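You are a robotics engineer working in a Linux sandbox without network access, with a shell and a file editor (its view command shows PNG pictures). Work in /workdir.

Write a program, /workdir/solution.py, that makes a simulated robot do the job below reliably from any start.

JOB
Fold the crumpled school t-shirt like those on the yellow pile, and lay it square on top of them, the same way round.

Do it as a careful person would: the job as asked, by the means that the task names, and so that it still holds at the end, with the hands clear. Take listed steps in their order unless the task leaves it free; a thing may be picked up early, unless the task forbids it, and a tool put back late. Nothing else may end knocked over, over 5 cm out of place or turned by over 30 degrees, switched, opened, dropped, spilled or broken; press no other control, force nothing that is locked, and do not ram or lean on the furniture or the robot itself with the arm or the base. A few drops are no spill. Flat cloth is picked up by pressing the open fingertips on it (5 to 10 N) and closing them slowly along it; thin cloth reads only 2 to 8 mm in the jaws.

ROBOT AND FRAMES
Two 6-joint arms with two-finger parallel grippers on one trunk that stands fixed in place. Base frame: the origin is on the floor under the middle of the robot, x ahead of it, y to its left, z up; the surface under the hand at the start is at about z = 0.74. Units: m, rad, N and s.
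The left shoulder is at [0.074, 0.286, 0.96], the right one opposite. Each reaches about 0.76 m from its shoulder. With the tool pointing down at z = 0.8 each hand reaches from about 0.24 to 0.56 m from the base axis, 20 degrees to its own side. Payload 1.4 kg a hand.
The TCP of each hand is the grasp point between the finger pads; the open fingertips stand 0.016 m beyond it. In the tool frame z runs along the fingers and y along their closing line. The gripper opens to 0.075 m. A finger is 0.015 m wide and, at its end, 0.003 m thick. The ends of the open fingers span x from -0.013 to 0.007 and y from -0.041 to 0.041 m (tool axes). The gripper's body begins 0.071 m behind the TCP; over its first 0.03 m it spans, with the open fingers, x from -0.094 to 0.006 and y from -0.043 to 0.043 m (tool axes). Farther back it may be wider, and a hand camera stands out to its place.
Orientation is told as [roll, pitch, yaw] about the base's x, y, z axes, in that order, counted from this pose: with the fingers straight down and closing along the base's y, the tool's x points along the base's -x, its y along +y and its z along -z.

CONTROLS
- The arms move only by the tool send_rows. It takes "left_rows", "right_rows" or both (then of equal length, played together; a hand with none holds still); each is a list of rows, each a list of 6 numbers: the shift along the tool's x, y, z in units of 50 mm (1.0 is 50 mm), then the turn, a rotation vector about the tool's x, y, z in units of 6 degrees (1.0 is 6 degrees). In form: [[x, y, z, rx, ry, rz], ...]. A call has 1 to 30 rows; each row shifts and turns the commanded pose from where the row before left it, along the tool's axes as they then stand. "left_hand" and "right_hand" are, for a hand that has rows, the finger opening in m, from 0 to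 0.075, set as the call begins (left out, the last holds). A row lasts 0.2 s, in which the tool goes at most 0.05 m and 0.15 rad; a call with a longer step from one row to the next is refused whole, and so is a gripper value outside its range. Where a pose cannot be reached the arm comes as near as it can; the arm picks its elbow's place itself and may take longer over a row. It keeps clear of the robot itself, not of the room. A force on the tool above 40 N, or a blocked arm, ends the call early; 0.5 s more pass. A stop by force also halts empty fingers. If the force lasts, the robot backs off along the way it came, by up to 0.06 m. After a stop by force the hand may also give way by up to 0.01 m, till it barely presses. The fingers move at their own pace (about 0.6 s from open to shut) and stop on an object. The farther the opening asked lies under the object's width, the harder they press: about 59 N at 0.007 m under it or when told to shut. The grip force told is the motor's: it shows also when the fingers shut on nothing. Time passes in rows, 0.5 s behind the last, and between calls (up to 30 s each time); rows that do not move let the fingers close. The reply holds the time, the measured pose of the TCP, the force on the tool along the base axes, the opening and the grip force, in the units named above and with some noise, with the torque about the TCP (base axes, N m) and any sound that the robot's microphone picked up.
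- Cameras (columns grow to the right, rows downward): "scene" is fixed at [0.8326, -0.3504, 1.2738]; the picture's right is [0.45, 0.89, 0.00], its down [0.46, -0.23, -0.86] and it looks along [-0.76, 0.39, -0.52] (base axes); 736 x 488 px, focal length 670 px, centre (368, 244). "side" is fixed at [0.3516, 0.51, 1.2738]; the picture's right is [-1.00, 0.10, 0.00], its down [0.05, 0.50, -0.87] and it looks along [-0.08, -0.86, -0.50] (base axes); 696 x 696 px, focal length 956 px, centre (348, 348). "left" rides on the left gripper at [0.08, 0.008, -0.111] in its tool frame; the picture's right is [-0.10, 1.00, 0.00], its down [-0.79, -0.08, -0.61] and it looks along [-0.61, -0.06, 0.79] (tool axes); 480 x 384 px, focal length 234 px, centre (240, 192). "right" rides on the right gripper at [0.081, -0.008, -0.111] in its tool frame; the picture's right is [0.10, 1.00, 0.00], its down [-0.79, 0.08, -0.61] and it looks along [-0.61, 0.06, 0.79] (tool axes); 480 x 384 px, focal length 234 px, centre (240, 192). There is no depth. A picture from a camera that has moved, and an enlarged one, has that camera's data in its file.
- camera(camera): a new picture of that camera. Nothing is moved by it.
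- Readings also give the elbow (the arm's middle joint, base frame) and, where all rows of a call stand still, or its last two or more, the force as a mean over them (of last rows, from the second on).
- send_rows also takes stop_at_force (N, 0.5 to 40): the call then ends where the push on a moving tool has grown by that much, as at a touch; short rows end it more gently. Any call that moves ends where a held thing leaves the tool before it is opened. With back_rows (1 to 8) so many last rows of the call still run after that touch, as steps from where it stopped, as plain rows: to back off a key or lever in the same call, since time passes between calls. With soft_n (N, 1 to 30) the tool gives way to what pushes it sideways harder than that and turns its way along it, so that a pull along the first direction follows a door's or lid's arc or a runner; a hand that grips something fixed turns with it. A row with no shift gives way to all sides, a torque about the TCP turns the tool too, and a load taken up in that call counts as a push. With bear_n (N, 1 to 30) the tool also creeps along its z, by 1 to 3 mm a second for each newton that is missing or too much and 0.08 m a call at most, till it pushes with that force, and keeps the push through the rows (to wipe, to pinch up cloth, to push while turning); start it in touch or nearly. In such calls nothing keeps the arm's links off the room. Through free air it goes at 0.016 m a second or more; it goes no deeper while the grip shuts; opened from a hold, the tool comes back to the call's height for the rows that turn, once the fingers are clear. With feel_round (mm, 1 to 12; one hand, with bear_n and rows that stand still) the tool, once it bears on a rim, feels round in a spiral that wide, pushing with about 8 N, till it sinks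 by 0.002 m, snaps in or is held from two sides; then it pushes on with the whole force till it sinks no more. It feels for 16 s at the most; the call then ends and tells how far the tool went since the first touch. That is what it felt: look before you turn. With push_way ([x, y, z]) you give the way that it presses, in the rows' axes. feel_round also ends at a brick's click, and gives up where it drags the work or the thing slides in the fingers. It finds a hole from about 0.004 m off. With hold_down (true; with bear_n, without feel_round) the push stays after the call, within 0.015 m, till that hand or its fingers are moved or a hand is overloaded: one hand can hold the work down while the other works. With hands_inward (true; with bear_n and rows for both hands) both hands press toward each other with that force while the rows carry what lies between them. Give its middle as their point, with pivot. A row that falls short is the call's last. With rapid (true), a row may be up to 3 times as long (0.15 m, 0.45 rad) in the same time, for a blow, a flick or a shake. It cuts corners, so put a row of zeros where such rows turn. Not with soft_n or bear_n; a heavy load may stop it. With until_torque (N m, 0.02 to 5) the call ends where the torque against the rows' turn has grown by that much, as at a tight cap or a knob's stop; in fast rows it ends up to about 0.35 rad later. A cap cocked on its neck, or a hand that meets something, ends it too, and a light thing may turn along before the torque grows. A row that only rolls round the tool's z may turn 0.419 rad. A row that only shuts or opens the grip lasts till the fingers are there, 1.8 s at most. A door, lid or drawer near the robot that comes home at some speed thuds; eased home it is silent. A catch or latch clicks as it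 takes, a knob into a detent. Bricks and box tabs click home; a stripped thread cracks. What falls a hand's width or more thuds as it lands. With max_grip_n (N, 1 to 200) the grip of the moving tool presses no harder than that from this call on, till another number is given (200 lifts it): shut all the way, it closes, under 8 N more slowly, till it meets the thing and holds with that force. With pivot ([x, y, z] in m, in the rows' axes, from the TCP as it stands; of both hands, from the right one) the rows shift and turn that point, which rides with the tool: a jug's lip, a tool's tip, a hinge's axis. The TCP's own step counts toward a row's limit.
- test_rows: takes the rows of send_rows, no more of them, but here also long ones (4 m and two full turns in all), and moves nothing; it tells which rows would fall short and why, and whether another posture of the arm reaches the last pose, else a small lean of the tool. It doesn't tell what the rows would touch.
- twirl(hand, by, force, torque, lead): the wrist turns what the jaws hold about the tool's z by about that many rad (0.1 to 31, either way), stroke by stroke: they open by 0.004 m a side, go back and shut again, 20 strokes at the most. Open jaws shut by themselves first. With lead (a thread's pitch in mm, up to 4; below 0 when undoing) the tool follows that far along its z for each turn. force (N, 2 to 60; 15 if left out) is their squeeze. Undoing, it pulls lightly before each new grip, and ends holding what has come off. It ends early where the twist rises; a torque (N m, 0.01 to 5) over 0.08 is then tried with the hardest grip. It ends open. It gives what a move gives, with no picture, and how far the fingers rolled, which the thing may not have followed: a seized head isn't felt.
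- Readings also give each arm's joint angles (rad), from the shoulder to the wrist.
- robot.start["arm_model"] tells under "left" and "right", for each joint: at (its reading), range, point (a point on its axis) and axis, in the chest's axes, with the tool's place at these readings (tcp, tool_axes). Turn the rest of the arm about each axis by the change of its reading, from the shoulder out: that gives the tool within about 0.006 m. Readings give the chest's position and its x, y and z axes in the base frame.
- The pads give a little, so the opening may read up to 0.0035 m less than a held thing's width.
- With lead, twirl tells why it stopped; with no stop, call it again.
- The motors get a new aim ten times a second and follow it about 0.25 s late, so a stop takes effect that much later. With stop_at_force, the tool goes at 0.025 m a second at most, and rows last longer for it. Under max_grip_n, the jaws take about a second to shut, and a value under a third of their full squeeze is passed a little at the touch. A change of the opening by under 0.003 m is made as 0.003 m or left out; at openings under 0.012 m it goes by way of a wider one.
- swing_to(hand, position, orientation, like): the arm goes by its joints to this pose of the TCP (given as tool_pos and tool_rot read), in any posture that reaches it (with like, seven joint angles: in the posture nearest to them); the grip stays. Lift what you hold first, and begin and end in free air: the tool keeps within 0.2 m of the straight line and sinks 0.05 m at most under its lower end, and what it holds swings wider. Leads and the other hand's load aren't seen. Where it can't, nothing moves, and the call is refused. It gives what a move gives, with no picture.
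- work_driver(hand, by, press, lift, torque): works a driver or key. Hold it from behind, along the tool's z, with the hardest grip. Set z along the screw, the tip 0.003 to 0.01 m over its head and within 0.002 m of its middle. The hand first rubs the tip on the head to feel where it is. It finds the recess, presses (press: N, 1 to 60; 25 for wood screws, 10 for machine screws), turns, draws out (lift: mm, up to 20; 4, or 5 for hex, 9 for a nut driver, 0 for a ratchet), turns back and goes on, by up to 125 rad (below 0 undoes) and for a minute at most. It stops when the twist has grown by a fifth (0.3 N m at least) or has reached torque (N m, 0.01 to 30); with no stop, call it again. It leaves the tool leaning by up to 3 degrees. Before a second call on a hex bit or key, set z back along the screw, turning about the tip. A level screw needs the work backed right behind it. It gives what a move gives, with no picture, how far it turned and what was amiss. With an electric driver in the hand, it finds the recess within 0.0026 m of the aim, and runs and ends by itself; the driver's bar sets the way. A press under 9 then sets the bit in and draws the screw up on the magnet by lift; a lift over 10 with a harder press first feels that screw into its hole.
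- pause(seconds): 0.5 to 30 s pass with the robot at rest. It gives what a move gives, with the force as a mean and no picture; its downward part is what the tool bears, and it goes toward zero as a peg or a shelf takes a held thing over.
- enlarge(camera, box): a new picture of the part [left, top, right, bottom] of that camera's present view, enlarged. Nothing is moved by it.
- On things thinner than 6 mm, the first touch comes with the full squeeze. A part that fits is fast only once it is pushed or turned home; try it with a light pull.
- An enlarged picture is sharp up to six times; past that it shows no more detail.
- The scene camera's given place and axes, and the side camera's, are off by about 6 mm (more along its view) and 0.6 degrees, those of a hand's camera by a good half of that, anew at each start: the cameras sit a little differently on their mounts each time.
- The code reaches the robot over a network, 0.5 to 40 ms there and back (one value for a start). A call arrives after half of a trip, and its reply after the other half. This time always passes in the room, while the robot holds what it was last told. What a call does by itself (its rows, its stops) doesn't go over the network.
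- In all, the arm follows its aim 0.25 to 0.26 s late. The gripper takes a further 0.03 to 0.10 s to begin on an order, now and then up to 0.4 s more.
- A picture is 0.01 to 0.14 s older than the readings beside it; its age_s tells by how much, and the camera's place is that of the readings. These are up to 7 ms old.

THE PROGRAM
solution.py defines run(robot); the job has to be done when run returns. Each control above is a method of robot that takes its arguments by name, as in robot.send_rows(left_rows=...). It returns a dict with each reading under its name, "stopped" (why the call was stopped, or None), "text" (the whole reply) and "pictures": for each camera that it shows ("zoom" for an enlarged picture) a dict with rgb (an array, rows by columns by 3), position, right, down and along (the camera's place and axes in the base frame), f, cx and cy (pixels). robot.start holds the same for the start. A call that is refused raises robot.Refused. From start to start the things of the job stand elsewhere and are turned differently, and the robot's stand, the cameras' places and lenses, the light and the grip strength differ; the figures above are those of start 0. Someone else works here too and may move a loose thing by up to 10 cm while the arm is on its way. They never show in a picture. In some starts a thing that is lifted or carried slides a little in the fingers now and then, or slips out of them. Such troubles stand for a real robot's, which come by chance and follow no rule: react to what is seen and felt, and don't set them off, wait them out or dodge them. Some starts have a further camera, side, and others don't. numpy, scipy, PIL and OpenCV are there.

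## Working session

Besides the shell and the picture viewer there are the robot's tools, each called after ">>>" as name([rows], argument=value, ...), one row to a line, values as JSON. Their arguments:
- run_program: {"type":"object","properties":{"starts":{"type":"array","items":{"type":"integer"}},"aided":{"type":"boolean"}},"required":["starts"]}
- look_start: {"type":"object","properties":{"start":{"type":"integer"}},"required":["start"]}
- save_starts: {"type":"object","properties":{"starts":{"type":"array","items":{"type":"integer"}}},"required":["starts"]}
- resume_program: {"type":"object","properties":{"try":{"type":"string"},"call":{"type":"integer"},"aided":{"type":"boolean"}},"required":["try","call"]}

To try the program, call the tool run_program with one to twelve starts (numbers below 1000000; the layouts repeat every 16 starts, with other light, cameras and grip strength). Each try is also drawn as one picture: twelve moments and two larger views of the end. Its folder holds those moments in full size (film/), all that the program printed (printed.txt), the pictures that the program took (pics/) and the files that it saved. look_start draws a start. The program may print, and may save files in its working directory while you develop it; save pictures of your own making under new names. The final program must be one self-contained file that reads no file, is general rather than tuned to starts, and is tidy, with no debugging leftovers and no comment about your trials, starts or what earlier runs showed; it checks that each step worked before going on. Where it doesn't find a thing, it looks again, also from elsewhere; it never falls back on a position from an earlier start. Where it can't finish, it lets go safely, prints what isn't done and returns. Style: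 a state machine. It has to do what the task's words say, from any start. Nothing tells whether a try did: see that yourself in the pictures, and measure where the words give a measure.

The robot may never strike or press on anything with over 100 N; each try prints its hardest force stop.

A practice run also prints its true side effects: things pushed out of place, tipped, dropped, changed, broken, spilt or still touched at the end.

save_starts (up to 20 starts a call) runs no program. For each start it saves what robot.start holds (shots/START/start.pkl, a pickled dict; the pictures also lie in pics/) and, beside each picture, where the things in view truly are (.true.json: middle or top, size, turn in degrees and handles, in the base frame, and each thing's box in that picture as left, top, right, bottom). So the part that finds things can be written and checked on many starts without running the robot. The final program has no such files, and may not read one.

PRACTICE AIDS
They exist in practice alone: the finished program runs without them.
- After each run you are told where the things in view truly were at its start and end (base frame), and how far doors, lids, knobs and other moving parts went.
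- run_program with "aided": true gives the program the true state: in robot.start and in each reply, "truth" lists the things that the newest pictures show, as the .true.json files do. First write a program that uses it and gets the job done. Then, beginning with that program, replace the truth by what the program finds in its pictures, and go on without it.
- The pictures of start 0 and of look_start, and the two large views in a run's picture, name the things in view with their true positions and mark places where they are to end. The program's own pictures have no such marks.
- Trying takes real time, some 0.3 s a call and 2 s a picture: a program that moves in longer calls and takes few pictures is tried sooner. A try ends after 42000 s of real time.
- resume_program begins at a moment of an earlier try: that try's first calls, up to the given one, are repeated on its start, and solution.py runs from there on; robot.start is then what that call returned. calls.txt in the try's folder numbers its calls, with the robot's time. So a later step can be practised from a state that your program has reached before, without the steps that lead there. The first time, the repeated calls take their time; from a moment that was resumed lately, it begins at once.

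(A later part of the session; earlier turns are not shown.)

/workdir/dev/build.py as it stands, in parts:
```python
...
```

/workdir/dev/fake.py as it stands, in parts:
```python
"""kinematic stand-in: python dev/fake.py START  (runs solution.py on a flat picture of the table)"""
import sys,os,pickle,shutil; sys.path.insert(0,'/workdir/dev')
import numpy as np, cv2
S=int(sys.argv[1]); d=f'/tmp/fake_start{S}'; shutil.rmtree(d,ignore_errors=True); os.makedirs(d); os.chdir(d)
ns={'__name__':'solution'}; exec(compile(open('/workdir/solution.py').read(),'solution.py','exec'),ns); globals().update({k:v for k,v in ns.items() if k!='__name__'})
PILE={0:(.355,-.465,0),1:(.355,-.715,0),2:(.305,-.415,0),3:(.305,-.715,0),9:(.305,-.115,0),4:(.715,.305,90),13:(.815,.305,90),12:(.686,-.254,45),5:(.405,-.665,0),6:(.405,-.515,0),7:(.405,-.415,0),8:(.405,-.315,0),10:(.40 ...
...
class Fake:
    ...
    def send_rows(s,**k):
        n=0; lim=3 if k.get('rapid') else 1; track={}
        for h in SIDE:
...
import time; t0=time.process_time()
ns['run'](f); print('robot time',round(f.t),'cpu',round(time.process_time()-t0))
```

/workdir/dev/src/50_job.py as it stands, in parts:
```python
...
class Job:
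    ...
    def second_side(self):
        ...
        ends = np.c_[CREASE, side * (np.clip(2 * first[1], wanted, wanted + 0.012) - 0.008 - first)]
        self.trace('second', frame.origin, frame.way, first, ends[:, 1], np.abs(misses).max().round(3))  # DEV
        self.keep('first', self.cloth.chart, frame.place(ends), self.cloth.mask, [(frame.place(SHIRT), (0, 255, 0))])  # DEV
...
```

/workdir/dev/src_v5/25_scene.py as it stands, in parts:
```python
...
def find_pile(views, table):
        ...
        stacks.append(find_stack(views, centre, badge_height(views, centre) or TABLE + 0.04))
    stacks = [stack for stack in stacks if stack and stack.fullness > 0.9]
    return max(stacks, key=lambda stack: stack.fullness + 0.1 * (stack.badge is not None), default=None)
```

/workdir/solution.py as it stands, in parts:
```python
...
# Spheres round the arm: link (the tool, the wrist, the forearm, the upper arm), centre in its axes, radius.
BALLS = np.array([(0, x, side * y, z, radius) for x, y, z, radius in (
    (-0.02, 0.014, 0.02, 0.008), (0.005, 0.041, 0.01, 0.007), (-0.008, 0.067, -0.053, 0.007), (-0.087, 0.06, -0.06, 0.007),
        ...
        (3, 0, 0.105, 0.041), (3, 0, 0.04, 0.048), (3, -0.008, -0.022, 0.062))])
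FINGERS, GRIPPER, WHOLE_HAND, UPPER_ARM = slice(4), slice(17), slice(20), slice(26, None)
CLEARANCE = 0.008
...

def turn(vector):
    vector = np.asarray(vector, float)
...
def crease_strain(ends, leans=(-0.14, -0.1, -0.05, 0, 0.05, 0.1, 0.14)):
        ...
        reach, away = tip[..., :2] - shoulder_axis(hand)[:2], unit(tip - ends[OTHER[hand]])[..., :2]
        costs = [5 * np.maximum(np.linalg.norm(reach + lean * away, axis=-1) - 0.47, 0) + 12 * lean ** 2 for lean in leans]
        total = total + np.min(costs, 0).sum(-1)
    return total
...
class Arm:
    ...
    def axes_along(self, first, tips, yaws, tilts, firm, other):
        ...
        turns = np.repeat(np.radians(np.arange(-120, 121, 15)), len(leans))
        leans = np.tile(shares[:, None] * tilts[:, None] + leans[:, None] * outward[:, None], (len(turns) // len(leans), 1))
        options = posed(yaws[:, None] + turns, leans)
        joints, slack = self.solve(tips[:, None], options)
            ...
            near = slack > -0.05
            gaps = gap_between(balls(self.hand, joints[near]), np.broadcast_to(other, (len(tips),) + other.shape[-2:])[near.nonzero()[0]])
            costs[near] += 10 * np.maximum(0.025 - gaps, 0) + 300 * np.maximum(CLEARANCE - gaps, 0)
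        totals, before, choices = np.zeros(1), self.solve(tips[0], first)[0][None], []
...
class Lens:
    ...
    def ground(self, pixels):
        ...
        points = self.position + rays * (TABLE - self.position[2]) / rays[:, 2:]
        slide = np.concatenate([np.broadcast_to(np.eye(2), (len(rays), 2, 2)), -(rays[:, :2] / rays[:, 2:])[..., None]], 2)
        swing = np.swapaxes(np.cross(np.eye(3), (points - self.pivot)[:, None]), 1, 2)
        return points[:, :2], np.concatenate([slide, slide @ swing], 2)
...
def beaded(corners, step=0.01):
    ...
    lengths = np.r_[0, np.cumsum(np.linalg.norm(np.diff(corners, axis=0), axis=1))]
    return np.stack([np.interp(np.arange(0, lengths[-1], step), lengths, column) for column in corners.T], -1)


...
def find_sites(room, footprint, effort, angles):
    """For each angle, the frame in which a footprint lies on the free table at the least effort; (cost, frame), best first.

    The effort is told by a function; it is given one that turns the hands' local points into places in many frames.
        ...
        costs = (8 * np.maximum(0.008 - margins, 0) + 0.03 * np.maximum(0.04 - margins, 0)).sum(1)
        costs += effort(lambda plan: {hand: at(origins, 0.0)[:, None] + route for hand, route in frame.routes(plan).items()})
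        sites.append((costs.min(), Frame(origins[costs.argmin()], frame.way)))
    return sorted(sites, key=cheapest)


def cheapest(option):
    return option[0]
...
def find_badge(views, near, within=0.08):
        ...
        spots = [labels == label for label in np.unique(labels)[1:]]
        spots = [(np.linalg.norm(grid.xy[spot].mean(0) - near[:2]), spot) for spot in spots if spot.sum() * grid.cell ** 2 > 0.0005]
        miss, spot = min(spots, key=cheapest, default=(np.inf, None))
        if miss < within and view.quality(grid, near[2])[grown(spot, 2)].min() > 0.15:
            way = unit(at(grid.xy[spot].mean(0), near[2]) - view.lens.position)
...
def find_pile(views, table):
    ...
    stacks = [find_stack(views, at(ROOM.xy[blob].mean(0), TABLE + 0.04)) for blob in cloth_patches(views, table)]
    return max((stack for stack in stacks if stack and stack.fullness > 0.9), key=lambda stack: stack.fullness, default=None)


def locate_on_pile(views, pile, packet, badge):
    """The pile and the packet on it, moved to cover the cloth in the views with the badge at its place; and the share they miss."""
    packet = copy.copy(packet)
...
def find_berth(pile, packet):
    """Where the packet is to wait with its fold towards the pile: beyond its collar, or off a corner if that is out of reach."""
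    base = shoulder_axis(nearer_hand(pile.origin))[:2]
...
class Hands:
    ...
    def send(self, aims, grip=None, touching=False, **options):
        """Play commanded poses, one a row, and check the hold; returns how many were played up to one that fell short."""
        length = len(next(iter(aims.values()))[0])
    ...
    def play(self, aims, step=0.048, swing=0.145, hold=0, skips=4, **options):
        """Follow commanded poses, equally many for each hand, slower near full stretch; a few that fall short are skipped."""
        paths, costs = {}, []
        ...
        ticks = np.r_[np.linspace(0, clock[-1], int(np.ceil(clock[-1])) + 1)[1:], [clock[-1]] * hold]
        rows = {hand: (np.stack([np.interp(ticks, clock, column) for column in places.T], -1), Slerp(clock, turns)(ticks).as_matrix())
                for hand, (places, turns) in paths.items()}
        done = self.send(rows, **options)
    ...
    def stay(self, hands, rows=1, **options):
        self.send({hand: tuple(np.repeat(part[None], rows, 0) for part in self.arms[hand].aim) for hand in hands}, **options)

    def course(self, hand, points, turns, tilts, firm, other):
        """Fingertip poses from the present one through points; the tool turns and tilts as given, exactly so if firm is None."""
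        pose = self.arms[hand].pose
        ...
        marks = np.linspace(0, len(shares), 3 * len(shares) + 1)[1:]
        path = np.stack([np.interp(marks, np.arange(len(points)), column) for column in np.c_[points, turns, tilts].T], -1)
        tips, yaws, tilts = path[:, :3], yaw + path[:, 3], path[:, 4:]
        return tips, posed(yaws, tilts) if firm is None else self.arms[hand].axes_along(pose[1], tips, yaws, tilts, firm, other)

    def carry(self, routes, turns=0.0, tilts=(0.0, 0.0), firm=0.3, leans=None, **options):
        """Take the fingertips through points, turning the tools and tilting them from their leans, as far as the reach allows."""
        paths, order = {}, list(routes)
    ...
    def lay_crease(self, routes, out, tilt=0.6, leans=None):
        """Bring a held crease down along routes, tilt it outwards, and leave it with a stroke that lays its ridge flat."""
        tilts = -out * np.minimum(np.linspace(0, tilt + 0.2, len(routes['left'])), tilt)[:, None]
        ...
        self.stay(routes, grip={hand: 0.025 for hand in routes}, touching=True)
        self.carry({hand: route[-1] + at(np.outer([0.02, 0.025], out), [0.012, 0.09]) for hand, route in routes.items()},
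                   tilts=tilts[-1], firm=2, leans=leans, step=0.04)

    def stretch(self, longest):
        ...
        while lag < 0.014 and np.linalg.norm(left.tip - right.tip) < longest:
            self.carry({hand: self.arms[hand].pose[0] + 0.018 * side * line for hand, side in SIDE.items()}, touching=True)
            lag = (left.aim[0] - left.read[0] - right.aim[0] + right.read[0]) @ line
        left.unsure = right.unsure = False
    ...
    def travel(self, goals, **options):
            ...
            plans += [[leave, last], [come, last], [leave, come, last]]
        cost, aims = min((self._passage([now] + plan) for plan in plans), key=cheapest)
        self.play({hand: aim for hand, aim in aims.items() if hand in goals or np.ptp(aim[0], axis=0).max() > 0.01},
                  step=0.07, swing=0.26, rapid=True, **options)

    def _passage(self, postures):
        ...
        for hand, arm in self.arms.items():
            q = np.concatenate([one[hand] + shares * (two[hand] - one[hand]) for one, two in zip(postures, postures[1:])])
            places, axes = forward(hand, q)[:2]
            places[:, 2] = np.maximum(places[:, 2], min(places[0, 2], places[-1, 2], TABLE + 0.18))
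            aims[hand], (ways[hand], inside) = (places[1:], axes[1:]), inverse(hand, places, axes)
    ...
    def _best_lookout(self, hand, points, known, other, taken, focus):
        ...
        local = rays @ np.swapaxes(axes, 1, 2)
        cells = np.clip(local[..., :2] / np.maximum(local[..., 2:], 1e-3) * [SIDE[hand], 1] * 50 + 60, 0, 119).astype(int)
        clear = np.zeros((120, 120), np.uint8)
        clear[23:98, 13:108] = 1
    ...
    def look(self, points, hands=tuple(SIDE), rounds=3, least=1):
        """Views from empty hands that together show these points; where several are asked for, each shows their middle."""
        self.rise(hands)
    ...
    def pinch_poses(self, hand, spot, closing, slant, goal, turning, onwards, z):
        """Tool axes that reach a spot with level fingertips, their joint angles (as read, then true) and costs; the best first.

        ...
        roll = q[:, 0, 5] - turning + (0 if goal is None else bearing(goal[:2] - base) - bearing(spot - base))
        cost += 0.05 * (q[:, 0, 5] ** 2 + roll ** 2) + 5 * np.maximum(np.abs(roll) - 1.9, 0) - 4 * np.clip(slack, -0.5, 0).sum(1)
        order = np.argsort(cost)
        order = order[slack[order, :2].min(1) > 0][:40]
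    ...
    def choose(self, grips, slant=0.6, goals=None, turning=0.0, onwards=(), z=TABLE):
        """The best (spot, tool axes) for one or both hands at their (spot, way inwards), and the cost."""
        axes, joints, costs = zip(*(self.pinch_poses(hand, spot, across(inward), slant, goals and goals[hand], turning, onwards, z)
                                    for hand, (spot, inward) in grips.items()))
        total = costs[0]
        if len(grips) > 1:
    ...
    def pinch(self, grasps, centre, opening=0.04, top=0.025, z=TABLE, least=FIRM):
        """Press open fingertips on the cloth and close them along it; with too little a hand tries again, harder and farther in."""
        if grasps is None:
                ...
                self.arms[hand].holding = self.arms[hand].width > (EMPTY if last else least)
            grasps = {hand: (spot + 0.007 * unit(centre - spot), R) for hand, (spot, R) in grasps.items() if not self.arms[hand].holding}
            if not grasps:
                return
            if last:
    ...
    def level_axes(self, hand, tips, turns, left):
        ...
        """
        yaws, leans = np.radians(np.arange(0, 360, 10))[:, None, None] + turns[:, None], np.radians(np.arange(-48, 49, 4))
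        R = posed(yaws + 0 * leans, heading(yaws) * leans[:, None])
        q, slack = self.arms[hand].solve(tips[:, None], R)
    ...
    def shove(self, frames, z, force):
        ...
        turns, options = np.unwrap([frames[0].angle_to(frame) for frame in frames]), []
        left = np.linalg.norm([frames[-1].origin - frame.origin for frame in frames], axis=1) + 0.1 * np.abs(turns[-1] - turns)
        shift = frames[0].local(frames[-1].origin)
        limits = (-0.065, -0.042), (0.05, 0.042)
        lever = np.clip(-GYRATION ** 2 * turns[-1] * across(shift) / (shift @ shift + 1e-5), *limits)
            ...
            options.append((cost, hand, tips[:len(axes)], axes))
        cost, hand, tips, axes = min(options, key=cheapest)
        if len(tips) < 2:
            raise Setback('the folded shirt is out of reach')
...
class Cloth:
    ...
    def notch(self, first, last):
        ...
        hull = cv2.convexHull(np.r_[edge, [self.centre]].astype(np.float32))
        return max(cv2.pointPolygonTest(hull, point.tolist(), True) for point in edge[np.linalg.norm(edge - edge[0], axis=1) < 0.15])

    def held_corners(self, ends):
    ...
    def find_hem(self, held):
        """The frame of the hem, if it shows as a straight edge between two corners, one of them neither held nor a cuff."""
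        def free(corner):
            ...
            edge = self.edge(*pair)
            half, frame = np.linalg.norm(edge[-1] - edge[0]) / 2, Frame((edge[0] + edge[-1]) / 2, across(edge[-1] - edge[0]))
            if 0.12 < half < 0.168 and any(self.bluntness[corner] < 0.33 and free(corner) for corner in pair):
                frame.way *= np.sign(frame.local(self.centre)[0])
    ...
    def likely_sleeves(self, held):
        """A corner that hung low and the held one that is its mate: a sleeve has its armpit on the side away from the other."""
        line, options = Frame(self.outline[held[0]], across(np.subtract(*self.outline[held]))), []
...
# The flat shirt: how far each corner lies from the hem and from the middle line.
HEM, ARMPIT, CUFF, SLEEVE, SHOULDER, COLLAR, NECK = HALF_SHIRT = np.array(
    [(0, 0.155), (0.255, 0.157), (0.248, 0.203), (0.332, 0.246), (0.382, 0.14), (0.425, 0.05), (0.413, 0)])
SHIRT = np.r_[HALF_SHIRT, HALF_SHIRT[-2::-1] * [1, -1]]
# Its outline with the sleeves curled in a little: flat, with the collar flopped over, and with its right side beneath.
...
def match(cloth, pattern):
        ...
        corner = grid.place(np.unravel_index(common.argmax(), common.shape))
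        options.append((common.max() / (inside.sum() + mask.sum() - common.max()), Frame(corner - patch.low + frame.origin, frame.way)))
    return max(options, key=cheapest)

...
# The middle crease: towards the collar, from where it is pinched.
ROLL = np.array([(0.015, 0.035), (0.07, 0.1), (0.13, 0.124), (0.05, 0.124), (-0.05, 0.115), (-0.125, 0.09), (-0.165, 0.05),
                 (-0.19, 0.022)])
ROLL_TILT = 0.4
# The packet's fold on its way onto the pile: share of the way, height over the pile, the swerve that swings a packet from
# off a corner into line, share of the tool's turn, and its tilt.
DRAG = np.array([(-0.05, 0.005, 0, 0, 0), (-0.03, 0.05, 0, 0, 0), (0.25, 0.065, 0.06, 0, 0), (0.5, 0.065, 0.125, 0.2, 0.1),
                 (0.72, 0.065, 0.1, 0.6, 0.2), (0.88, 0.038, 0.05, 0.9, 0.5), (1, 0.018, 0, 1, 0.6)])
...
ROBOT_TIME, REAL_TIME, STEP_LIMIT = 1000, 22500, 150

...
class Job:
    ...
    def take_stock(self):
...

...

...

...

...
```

```bash
cd /workdir; python - <<'E'
s=open('dev/fake.py').read()
s=s.replace("        n=0; lim=3","        s.sum=getattr(s,'sum',0)*0.999+sum(np.abs(v).sum() for kk,v in k.items() if kk.endswith('_rows'))\n        n=0; lim=3").replace("print('robot time',round(f.t),","print('sum',round(f.sum,4),'robot time',round(f.t),")
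open('dev/fake.py','w').write(s)
E
cp solution.py /tmp/before.py; (sed 's#/workdir/solution.py#/tmp/before.py#; s#/tmp/fake_start#/tmp/fakeb_start#' dev/fake.py > /tmp/fakeb.py; export OMP_NUM_THREADS=1 OPENBLAS_NUM_THREADS=1; for s in 9 28; do python /tmp/fakeb.py $s > /tmp/fakeb_$s.out 2>&1 & done; wait) ; tail -n 4 /tmp/fakeb_*.out
cat > /tmp/e4.py <<'E'
import sys; sys.path.insert(0,'/workdir/dev')
from ed import sub
sub('10_arm',
('BALLS = np.array([(0, x','FINGERS, GRIPPER'),
'''JAW_BALLS = [(-0.02, 0.014, 0.02, 0.008), (0.005, 0.041, 0.01, 0.007), (-0.008, 0.067, -0.053, 0.007),
             (-0.087, 0.06, -0.06, 0.007), (-0.045, 0.022, -0.075, 0.028)]
LINK_BALLS = [(0, -0.099, -0.08, 0.007), (0, -0.046, -0.143, 0.031), (0, -0.047, -0.172, 0.033),
              (0, 0.005, -0.122, 0.013), (0, 0.033, -0.119, 0.013), (0, 0.061, -0.117, 0.013),
              (0, 0.087, -0.117, 0.018), (1, -0.068, 0.081, 0.035), (1, -0.067, 0.049, 0.032),
              (1, -0.005, 0.015, 0.047), (2, -0.007, 0.252, 0.048), (2, 0, 0.206, 0.038), (2, -0.01, 0.155, 0.033),
              (2, -0.012, 0.11, 0.03), (2, -0.045, 0.036, 0.077), (2, -0.019, 0, 0.065), (3, 0.011, 0.22, 0.044),
              (3, 0.015, 0.155, 0.033), (3, 0, 0.105, 0.041), (3, 0, 0.04, 0.048), (3, -0.008, -0.022, 0.062)]
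BALLS = np.array([(0, x, side * y, z, radius) for x, y, z, radius in JAW_BALLS for side in (1, -1)]
                 + [(link, x, 0, z, radius) for link, x, z, radius in LINK_BALLS])
''',
'''- 0.47, 0) + 12 * lean ** 2 for lean in leans]''','''- 0.47, 0) + 12 * lean ** 2
                 for lean in leans]''',
'''        leans = np.tile(shares[:, None] * tilts[:, None] + leans[:, None] * outward[:, None], (len(turns) // len(leans), 1))
''','''        leans = shares[:, None] * tilts[:, None] + leans[:, None] * outward[:, None]
        leans = np.tile(leans, (len(turns) // len(shares), 1))
''',
'''            gaps = gap_between(balls(self.hand, joints[near]), np.broadcast_to(other, (len(tips),) + other.shape[-2:])[near.nonzero()[0]])
''','''            other = np.broadcast_to(other, (len(tips),) + other.shape[-2:])
            gaps = gap_between(balls(self.hand, joints[near]), other[near.nonzero()[0]])
''')
sub('20_sight','''        slide = np.concatenate([np.broadcast_to(np.eye(2), (len(rays), 2, 2)), -(rays[:, :2] / rays[:, 2:])[..., None]], 2)
''','''        slopes = rays[:, :2] / rays[:, 2:]
        slide = np.concatenate([np.broadcast_to(np.eye(2), (len(rays), 2, 2)), -slopes[..., None]], 2)
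''')
sub('25_scene',
'''    """For each angle, the frame in which a footprint lies on the free table at the least effort; (cost, frame), best first.
''','''    """For each angle, the (cost, frame) in which a footprint lies on the free table at the least effort; best first.
''',
'''route for hand, route in frame.routes(plan).items()})''','''route
                                      for hand, route in frame.routes(plan).items()})''',
'''        spots = [(np.linalg.norm(grid.xy[spot].mean(0) - near[:2]), spot) for spot in spots if spot.sum() * grid.cell ** 2 > 0.0005]
''','''        spots = [(np.linalg.norm(grid.xy[spot].mean(0) - near[:2]), spot)
                 for spot in spots if spot.sum() * grid.cell ** 2 > 0.0005]
''',
'''    return max((stack for stack in stacks if stack and stack.fullness > 0.9), key=lambda stack: stack.fullness, default=None)
''','''    stacks = [stack for stack in stacks if stack and stack.fullness > 0.9]
    return max(stacks, key=lambda stack: stack.fullness, default=None)
''',
'''The pile and the packet on it, moved to cover the cloth in the views with the badge at its place; and the share they miss.''',
'''The pile and the packet on it, placed to fit the cloth and the badge in the views; and the share they miss.''',
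'''Where the packet is to wait with its fold towards the pile: beyond its collar, or off a corner if that is out of reach.''',
'''Where the packet is to wait, its fold to the pile: beyond the collar, or off a corner if that is too far.''')
sub('30_move',
'''Play commanded poses, one a row, and check the hold; returns how many were played up to one that fell short.''',
'''Play commanded poses, one a row, and check the hold; returns how many ran, up to one that fell short.''',
'''Follow commanded poses, equally many for each hand, slower near full stretch; a few that fall short are skipped.''',
'''Follow commanded poses, slower near full stretch; a few that fall short are skipped.''',
'''        rows = {hand: (np.stack([np.interp(ticks, clock, column) for column in places.T], -1), Slerp(clock, turns)(ticks).as_matrix())
''','''        rows = {hand: (resampled(ticks, clock, places), Slerp(clock, turns)(ticks).as_matrix())
''',
'''        self.send({hand: tuple(np.repeat(part[None], rows, 0) for part in self.arms[hand].aim) for hand in hands}, **options)
''','''        aims = {hand: tuple(np.repeat(half[None], rows, 0) for half in self.arms[hand].aim) for hand in hands}
        self.send(aims, **options)
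''',
'''Fingertip poses from the present one through points; the tool turns and tilts as given, exactly so if firm is None.''',
'''Fingertip poses through points, turned and tilted about as given; exactly so if firm is None.''',
'''        path = np.stack([np.interp(marks, np.arange(len(points)), column) for column in np.c_[points, turns, tilts].T], -1)
''','''        path = resampled(marks, np.arange(len(points)), np.c_[points, turns, tilts])
''',
'''        return tips, posed(yaws, tilts) if firm is None else self.arms[hand].axes_along(pose[1], tips, yaws, tilts, firm, other)
''','''        if firm is None:
            return tips, posed(yaws, tilts)
        return tips, self.arms[hand].axes_along(pose[1], tips, yaws, tilts, firm, other)
''',
'''Take the fingertips through points, turning the tools and tilting them from their leans, as far as the reach allows.''',
'''Take the fingertips through points; the tools turn, and tilt from their leans, as the reach allows.''',
'''Bring a held crease down along routes, tilt it outwards, and leave it with a stroke that lays its ridge flat.''',
'''Bring a held crease down along routes, tilt it outwards, and leave it with a stroke that flattens it.''',
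'''        self.carry({hand: route[-1] + at(np.outer([0.02, 0.025], out), [0.012, 0.09]) for hand, route in routes.items()},
''','''        stroke = at(np.outer([0.02, 0.025], out), [0.012, 0.09])
        self.carry({hand: route[-1] + stroke for hand, route in routes.items()},
''',
'''            self.carry({hand: self.arms[hand].pose[0] + 0.018 * side * line for hand, side in SIDE.items()}, touching=True)
''','''            wider = {hand: self.arms[hand].pose[0] + 0.018 * side * line for hand, side in SIDE.items()}
            self.carry(wider, touching=True)
''',
'''        cost, aims = min((self._passage([now] + plan) for plan in plans), key=cheapest)
        if cost > 9:  # DEV
            self.trace('travel cost', round(cost, 1))  # DEV
''','''        aims = min((self._passage([now] + plan) for plan in plans), key=cheapest)[1]
''',
'''            q = np.concatenate([one[hand] + shares * (two[hand] - one[hand]) for one, two in zip(postures, postures[1:])])
''','''            q = np.concatenate([one[hand] + shares * (two[hand] - one[hand])
                                for one, two in zip(postures, postures[1:])])
''',
'''        cells = np.clip(local[..., :2] / np.maximum(local[..., 2:], 1e-3) * [SIDE[hand], 1] * 50 + 60, 0, 119).astype(int)
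''','''        slopes = local[..., :2] / np.maximum(local[..., 2:], 1e-3) * [SIDE[hand], 1]
        cells = np.clip(slopes * 50 + 60, 0, 119).astype(int)
''',
'''Views from empty hands that together show these points; where several are asked for, each shows their middle.''',
'''Views from empty hands that together show these points; if several are asked for, all show the middle.''',
'''Tool axes that reach a spot with level fingertips, their joint angles (as read, then true) and costs; the best first.''',
'''Tool axes that reach a spot with level fingertips, best first; their joints (read, then true) and costs.''',
'''        cost += 0.05 * (q[:, 0, 5] ** 2 + roll ** 2) + 5 * np.maximum(np.abs(roll) - 1.9, 0) - 4 * np.clip(slack, -0.5, 0).sum(1)
''','''        cost += (0.05 * (q[:, 0, 5] ** 2 + roll ** 2) + 5 * np.maximum(np.abs(roll) - 1.9, 0)
                 - 4 * np.clip(slack, -0.5, 0).sum(1))
''',
'''        axes, joints, costs = zip(*(self.pinch_poses(hand, spot, across(inward), slant, goals and goals[hand], turning, onwards, z)
                                    for hand, (spot, inward) in grips.items()))
''','''        poses = [self.pinch_poses(hand, spot, across(inward), slant, goals and goals[hand], turning, onwards, z)
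                 for hand, (spot, inward) in grips.items()]
        axes, joints, costs = zip(*poses)
''',
'''Press open fingertips on the cloth and close them along it; with too little a hand tries again, harder and farther in.''',
'''Press open fingertips on the cloth and close them; a hand that gets too little tries again, farther in.''',
'''            grasps = {hand: (spot + 0.007 * unit(centre - spot), R) for hand, (spot, R) in grasps.items() if not self.arms[hand].holding}
''','''            grasps = {hand: (spot + 0.007 * unit(centre - spot), R)
                      for hand, (spot, R) in grasps.items() if not self.arms[hand].holding}
''',
'''        yaws, leans = np.radians(np.arange(0, 360, 10))[:, None, None] + turns[:, None], np.radians(np.arange(-48, 49, 4))
''','''        yaws = np.radians(np.arange(0, 360, 10))[:, None, None] + turns[:, None]
        leans = np.radians(np.arange(-48, 49, 4))
''',
'''        left = np.linalg.norm([frames[-1].origin - frame.origin for frame in frames], axis=1) + 0.1 * np.abs(turns[-1] - turns)
''','''        left = np.linalg.norm([frames[-1].origin - frame.origin for frame in frames], axis=1)
        left += 0.1 * np.abs(turns[-1] - turns)
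''',
'''        cost, hand, tips, axes = min(options, key=cheapest)
        self.trace('shove', hand, round(cost, 2),''','''        hand, tips, axes = min(options, key=cheapest)[1:]
        self.trace('shove', hand,''')
sub('10_arm','''def turn(vector):''','''def resampled(wanted, known, rows):
    """Rows that belong to known marks, interpolated at the wanted ones."""
    return np.stack([np.interp(wanted, known, column) for column in rows.T], -1)


def turn(vector):''')
sub('25_scene','''    return np.stack([np.interp(np.arange(0, lengths[-1], step), lengths, column) for column in corners.T], -1)
''','''    return resampled(np.arange(0, lengths[-1], step), lengths, corners)
''')
sub('40_shirt',
'''        return max(cv2.pointPolygonTest(hull, point.tolist(), True) for point in edge[np.linalg.norm(edge - edge[0], axis=1) < 0.15])
''','''        near = edge[np.linalg.norm(edge - edge[0], axis=1) < 0.15]
        return max(cv2.pointPolygonTest(hull, point.tolist(), True) for point in near)
''',
'''The frame of the hem, if it shows as a straight edge between two corners, one of them neither held nor a cuff.''',
'''The frame of the hem, if it shows as a straight edge between corners, one of them not held and no cuff.''',
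'''            half, frame = np.linalg.norm(edge[-1] - edge[0]) / 2, Frame((edge[0] + edge[-1]) / 2, across(edge[-1] - edge[0]))
''','''            half = np.linalg.norm(edge[-1] - edge[0]) / 2
            frame = Frame((edge[0] + edge[-1]) / 2, across(edge[-1] - edge[0]))
''',
'''A corner that hung low and the held one that is its mate: a sleeve has its armpit on the side away from the other.''',
'''A corner that hung low and the held one that is its mate: a sleeve's armpit faces away from its mate.''',
'''        options.append((common.max() / (inside.sum() + mask.sum() - common.max()), Frame(corner - patch.low + frame.origin, frame.way)))
''','''        share = common.max() / (inside.sum() + mask.sum() - common.max())
        options.append((share, Frame(corner - patch.low + frame.origin, frame.way)))
''',
('HEM, ARMPIT, CUFF','SHIRT = np.r_'),
'''HEM, ARMPIT, CUFF, SLEEVE = np.array([(0, 0.155), (0.255, 0.157), (0.248, 0.203), (0.332, 0.246)])
SHOULDER, COLLAR, NECK = np.array([(0.382, 0.14), (0.425, 0.05), (0.413, 0)])
HALF_SHIRT = np.array([HEM, ARMPIT, CUFF, SLEEVE, SHOULDER, COLLAR, NECK])
''')
sub('50_job',
('ROLL = np.array([','# The job is given up'),
'''ROLL = np.array([(0.015, 0.035), (0.07, 0.1), (0.13, 0.124), (0.05, 0.124), (-0.05, 0.115), (-0.125, 0.09),
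                 (-0.165, 0.05), (-0.19, 0.022)])
ROLL_TILT = 0.4
# The packet's fold on its way onto the pile: share of the way, height over the pile, the swerve that swings a packet
# from off a corner into line, share of the tool's turn, and its tilt.
DRAG = np.array([(-0.05, 0.005, 0, 0, 0), (-0.03, 0.05, 0, 0, 0), (0.25, 0.065, 0.06, 0, 0),
                 (0.5, 0.065, 0.125, 0.2, 0.1), (0.72, 0.065, 0.1, 0.6, 0.2), (0.88, 0.038, 0.05, 0.9, 0.5),
                 (1, 0.018, 0, 1, 0.6)])
''',
'''            fit, self.frame, self.side = max((match(cloth, HALF_FOLDED * (1, side)) + (side,) for side in (1, -1)), key=cheapest)
''','''            halves = [match(cloth, HALF_FOLDED * (1, side)) + (side,) for side in (1, -1)]
            fit, self.frame, self.side = max(halves, key=cheapest)
''',
'''The next step for a shirt that lies about flat: to fold it, to turn it over, or to lay one of its ends anew.''',
'''The next step for a shirt that lies about flat: to fold it, to turn it over, or to lay one end anew.''',
'''        effort, site = min(((cost + 0.03 * (bearing(site.way) - SIDE[lead]) ** 2, site) for cost, site in sites), key=cheapest)
''','''        sites = [(cost + 0.03 * (bearing(site.way) - SIDE[lead]) ** 2, site) for cost, site in sites]
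        effort, site = min(sites, key=cheapest)
''',
'''        hands.carry({lead: [at(here, max(here[2], TABLE + 0.25)), at((here + route[0]) / 2, TABLE + 0.5), *route]}, firm=0)
''','''        lift = [at(here, max(here[2], TABLE + 0.25)), at((here + route[0]) / 2, TABLE + 0.5)]
        hands.carry({lead: [*lift, *route]}, firm=0)
''',
'''(-0.17, -0.16), (-0.17, 0.16), (0, 0.19)])''','''(-0.17, -0.16),
                              (-0.17, 0.16), (0, 0.19)])''',
'''Hold the shirt up taut by two corners; if they are no farther apart than those of the hem, lay it as by those.''',
'''Hold the shirt up taut by two corners; if they are as close as those of the hem, lay it as by those.''',
'''The best grasps for two places of the outline, farther in if need be; and 1 if the left hand has the first, else -1.''',
'''The best grasps for two places of the outline, farther in if need be; and 1 or -1 for their order.''',
'''        corners = [self.cloth.tip_towards(np.multiply(outwards, mirror) @ frame.axes, frame.place(corner * mirror), 0.06)
                   for mirror in ((1, 1), (1, -1))]
''','''        corners = [self.cloth.tip_towards(outwards * mirror @ frame.axes, frame.place(corner * mirror), 0.06)
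                   for mirror in np.array([(1, 1), (1, -1)])]
''',
('''        onwards = [(at(ROLL[index''','''    def strip_sites'''),
'''        onwards = [(at(ROLL[index, 0] * frame.way, ROLL[index, 1]), tilt * frame.way)
                   for index, tilt in ((2, 0), (-1, ROLL_TILT))]
        options = []
        for side in (1, -1):
            ends = abreast([(along, 0)], 2 * half * side)
            options.append(self.crease_grasps(frame, ends, across(frame.way), onwards=onwards) + (side,))
        return min(options, key=least_cost)

''',
'''0.1)], span))) for span in (-0.156, 0.156)]''','''0.1)], span)))
                      for span in (-0.156, 0.156)]''',
'''hand), site.way)[1] for hand in SIDE)''','''hand), site.way)[1]
                         for hand in SIDE)''',
'''        frame, misses = settle(self.frame, self.cloth, (RIM * (1, side))[RIM[:, 1] > -0.06])
''','''        frame = settle(self.frame, self.cloth, (RIM * (1, side))[RIM[:, 1] > -0.06])[0]
''',''', np.abs(misses).max().round(3))  # DEV''',''')  # DEV''',
'''        grasps, cost = min((self.crease_grasps(frame, dict(zip(order, ends[:, None])), frame.way)
                            for order in itertools.permutations(SIDE)), key=least_cost)
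        self.trace('tuck', round(cost, 2), ''','''        grasps = min((self.crease_grasps(frame, dict(zip(order, ends[:, None])), frame.way)
                      for order in itertools.permutations(SIDE)), key=least_cost)[0]
        self.trace('tuck', ''',
'''TABLE + SECOND_TUCK[:, 1]) for hand, (spot, _) in grasps.items()}''','''TABLE + SECOND_TUCK[:, 1])
                  for hand, (spot, _) in grasps.items()}''',
'''        grasps, cost, side = self.middle_crease(crease, 0, half)
        self.trace('roll', round(cost, 2), ''','''        grasps, _, side = self.middle_crease(crease, 0, half)
        self.trace('roll', ''',
'''        if abs(sideways) < allowed and abs(berth.angle_to(self.packet)) < 6 * allowed and -0.002 - 0.4 * allowed < along < 0.05:
''','''        in_line = abs(sideways) < allowed and abs(berth.angle_to(self.packet)) < 6 * allowed
        if in_line and -0.002 - 0.4 * allowed < along < 0.05:
''',
'''        grasps, cost = hands.choose({hand: (spot, across(packet.way))}, 0.5, {hand: route[-1]}, packet.angle_to(pile))
        self.trace('stack', hand, round(cost, 2), ''','''        swing = packet.angle_to(pile)
        grasps = hands.choose({hand: (spot, across(packet.way))}, 0.5, {hand: route[-1]}, swing)[0]
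        self.trace('stack', hand, ''',
'''route}, turns * packet.angle_to(pile), np.outer''','''route}, turns * swing, np.outer''',
'''            self.hands.shove([packet.moved(share * shift, share * askew) for share in np.linspace(0, 1, 4)], pile.top + 0.006, 3.5)
''','''            frames = [packet.moved(share * shift, share * askew) for share in np.linspace(0, 1, 4)]
            self.hands.shove(frames, pile.top + 0.006, 3.5)
''',
'''        hands = self.hands
        hanging = {hand: at(arm.tip, TABLE + 0.13) for hand, arm in hands.arms.items() if arm.holding and arm.tip[2] > TABLE + 0.13}
''','''        hands, low = self.hands, TABLE + 0.13
        hanging = {hand: at(arm.tip, low) for hand, arm in hands.arms.items() if arm.holding and arm.tip[2] > low}
''',
'(Setback, ValueError, IndexError, TypeError) as','(Setback, ValueError, IndexError, TypeError, cv2.error) as')
E
python /tmp/e4.py && sed -i 's/key=cheapest/key=rating/g; s/^def cheapest(option):/def rating(option):/' dev/src/*.py && python dev/build.py final && awk 'length>120{print FNR": "length}' solution.py; grep -n cheapest solution.py; dev/dryall.sh 9 28 2>&1 | grep -v 'No such'
```

```text
==> /tmp/fakeb_28.out <==
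the shirt lies folded on the pile
sum 3071.1193 robot time 259 cpu 57

==> /tmp/fakeb_9.out <==
BAD 210.6 right [ 0.208 -0.117  0.82 ] [ 1.    0.2   2.29  0.64 -0.01 -0.57] 0.461 -0.007
BAD 211.3 right [ 0.208 -0.117  0.863] [ 1.    0.11  2.2   0.83 -0.01 -0.57] 0.551 -0.007
the shirt lies folded on the pile
sum 2705.1777 robot time 220 cpu 51
== 9: 5 bad, 0 arms; the shirt lies folded on the pile sum 2705.1777 robot time 220 cpu 47 
== 28: 0 bad, 0 arms; the shirt lies folded on the pile sum 3071.1193 robot time 259 cpu 54 
```

```bash
cd /workdir; cp -r dev/src dev/src_v10; cp solution.py dev/final_v10.py; sed -n 1,22p solution.py; grep -nE 'trace|keep\(|DEV|open\(|devhooks' solution.py; (dev/dryall.sh 0 1 2 3 5 6 7 8 10 12 > /tmp/dry_all.txt 2>&1 &)
```

```text
"""Folds a crumpled t-shirt like those on the pile, and lays it square on top of them.

The hand cameras map the table and tell the arms' errors. The shirt is opened out by hanging it from its corners,
and laid flat with its badge up. Both sides are tucked beneath it and the lower half is rolled under; the packet
is slid into line with the pile and drawn up onto it. After every step the shirt is looked at again, and the shape
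that it is found in decides which state comes next.
"""

import collections
import copy
import itertools
import re
import time

import cv2
import numpy as np
from scipy import ndimage, optimize
from scipy.spatial import distance
from scipy.spatial.transform import Rotation, Slerp

# ---------------------------------------------------------------- the arms
```

>>> run_program(starts=[68,77,78])

```text
start 68: the program ran to its end; ended at 103 s after 91 calls; force stops 0; side effects: none; picture: runs/032_start68/film.png
truly, at the start (base frame, m): yellow school t-shirt middle [0.343, 0.374, 0.77], its own corners (two of the hem, then the upper outer ends) [[0.332, 0.339, 0.741], [0.274, 0.347, 0.742], [0.312, 0.329, 0.763], [0.343, 0.408, 0.741]], the middle of its top edge [0.279, 0.406, 0.743], 21% lying open
truly, at the end (base frame, m): yellow school t-shirt middle [0.343, 0.374, 0.77], its own corners (two of the hem, then the upper outer ends) [[0.332, 0.339, 0.741], [0.274, 0.347, 0.742], [0.312, 0.329, 0.763], [0.343, 0.408, 0.741]], the middle of its top edge [0.279, 0.406, 0.743], 21% lying open
setback: too little of the table is in reach of both hands
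setback: too little of the table is in reach of both hands
setback: no pile is in sight
not done: the shirt is not folded

start 77: the program ran to its end; ended at 105 s after 91 calls; force stops 0; side effects: none; picture: runs/032_start77/film.png
truly, at the start (base frame, m): yellow school t-shirt middle [0.356, 0.339, 0.77], its own corners (two of the hem, then the upper outer ends) [[0.339, 0.307, 0.741], [0.283, 0.325, 0.742], [0.317, 0.301, 0.763], [0.361, 0.373, 0.741]], the middle of its top edge [0.299, 0.383, 0.743], 20% lying open
truly, at the end (base frame, m): yellow school t-shirt middle [0.356, 0.339, 0.77], its own corners (two of the hem, then the upper outer ends) [[0.339, 0.307, 0.741], [0.283, 0.325, 0.742], [0.317, 0.301, 0.763], [0.361, 0.373, 0.741]], the middle of its top edge [0.299, 0.383, 0.743], 20% lying open
setback: too little of the table is in reach of both hands
setback: too little of the table is in reach of both hands
setback: too little of the table is in reach of both hands
not done: the shirt is not folded

start 78: the program ran to its end; ended at 115 s after 97 calls; force stops 0; side effects: none; picture: runs/032_start78/film.png
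truly, at the start (base frame, m): yellow school t-shirt middle [0.43, 0.334, 0.77], its own corners (two of the hem, then the upper outer ends) [[0.405, 0.307, 0.741], [0.356, 0.339, 0.742], [0.383, 0.307, 0.763], [0.444, 0.365, 0.741]], the middle of its top edge [0.386, 0.39, 0.743], 21% lying open
truly, at the end (base frame, m): yellow school t-shirt middle [0.43, 0.334, 0.77], its own corners (two of the hem, then the upper outer ends) [[0.405, 0.307, 0.741], [0.356, 0.339, 0.742], [0.383, 0.307, 0.763], [0.444, 0.365, 0.741]], the middle of its top edge [0.386, 0.39, 0.743], 21% lying open
setback: no pile is in sight
setback: too little of the table is in reach of both hands
setback: too little of the table is in reach of both hands
not done: the shirt is not folded
```

```bash
cd /workdir; grep -v 'No such' /tmp/dry_all.txt; tail -n 5 runs/032*/printed.txt
```

```text
== 0: 0 bad, 0 arms; the shirt lies folded on the pile sum 2772.7839 robot time 233 cpu 60 
== 1: 0 bad, 0 arms; the shirt lies folded on the pile sum 2788.929 robot time 250 cpu 64 
== 2: 5 bad, 0 arms; the shirt lies folded on the pile sum 2693.1973 robot time 221 cpu 58 
== 3: 0 bad, 0 arms; the shirt lies folded on the pile sum 2823.5897 robot time 248 cpu 59 
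== 5: 0 bad, 0 arms; the shirt lies folded on the pile sum 2674.3841 robot time 232 cpu 58 
== 6: 0 bad, 0 arms; the shirt lies folded on the pile sum 2848.573 robot time 245 cpu 60 
== 7: 0 bad, 0 arms; the shirt lies folded on the pile sum 2827.872 robot time 235 cpu 54 
== 8: 0 bad, 1 arms; the shirt lies folded on the pile sum 2613.7127 robot time 224 cpu 58 
== 10: 0 bad, 0 arms; the shirt lies folded on the pile sum 2608.1619 robot time 239 cpu 60 
== 12: 0 bad, 0 arms; the shirt lies folded on the pile sum 2927.2281 robot time 239 cpu 57 
==> runs/032_start68/printed.txt <==
setback: too little of the table is in reach of both hands
setback: too little of the table is in reach of both hands
setback: no pile is in sight
not done: the shirt is not folded

==> runs/032_start77/printed.txt <==
setback: too little of the table is in reach of both hands
setback: too little of the table is in reach of both hands
setback: too little of the table is in reach of both hands
not done: the shirt is not folded

==> runs/032_start78/printed.txt <==
setback: no pile is in sight
setback: too little of the table is in reach of both hands
setback: too little of the table is in reach of both hands
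not done: the shirt is not folded
```

View /workdir/runs/032_start68/film.png

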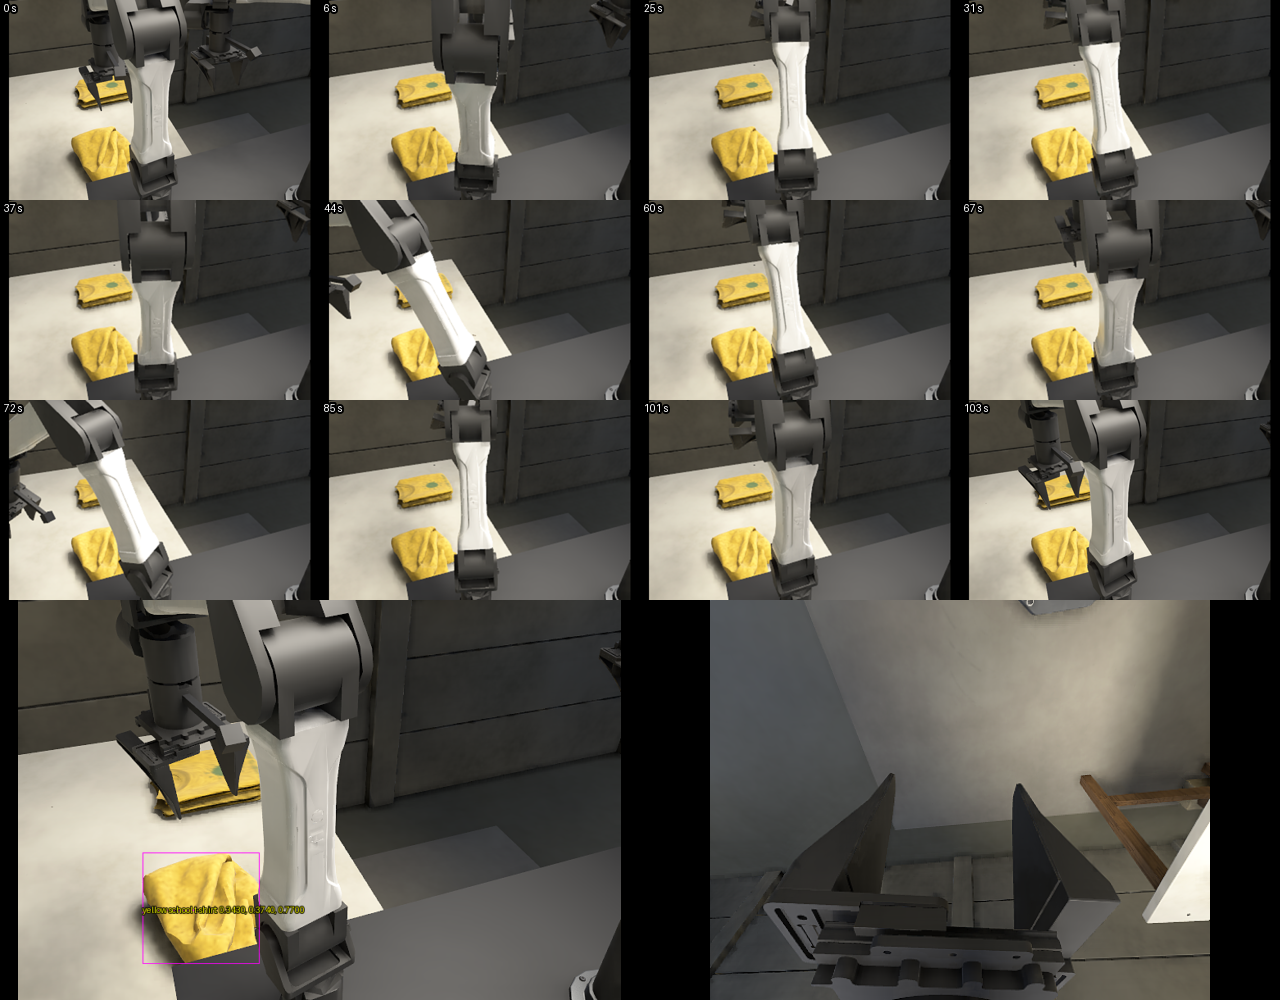

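```bash
cd /workdir; grep ARMS /tmp/fake_8.out; ls shots | head -30; ls runs | grep -E 'start(4|13|14|20|29|30)$'
```

```text
ARMS 164.4 -0.0
0
1
10
11
12
13
14
15
2
3
4
5
6
7
8
9
003_start13
003_start14
003_start4
008_start13
008_start4
009_start4
```

```bash
cd /workdir; cmp solution.py dev/final_v10.py && echo same
```

```text
same
```

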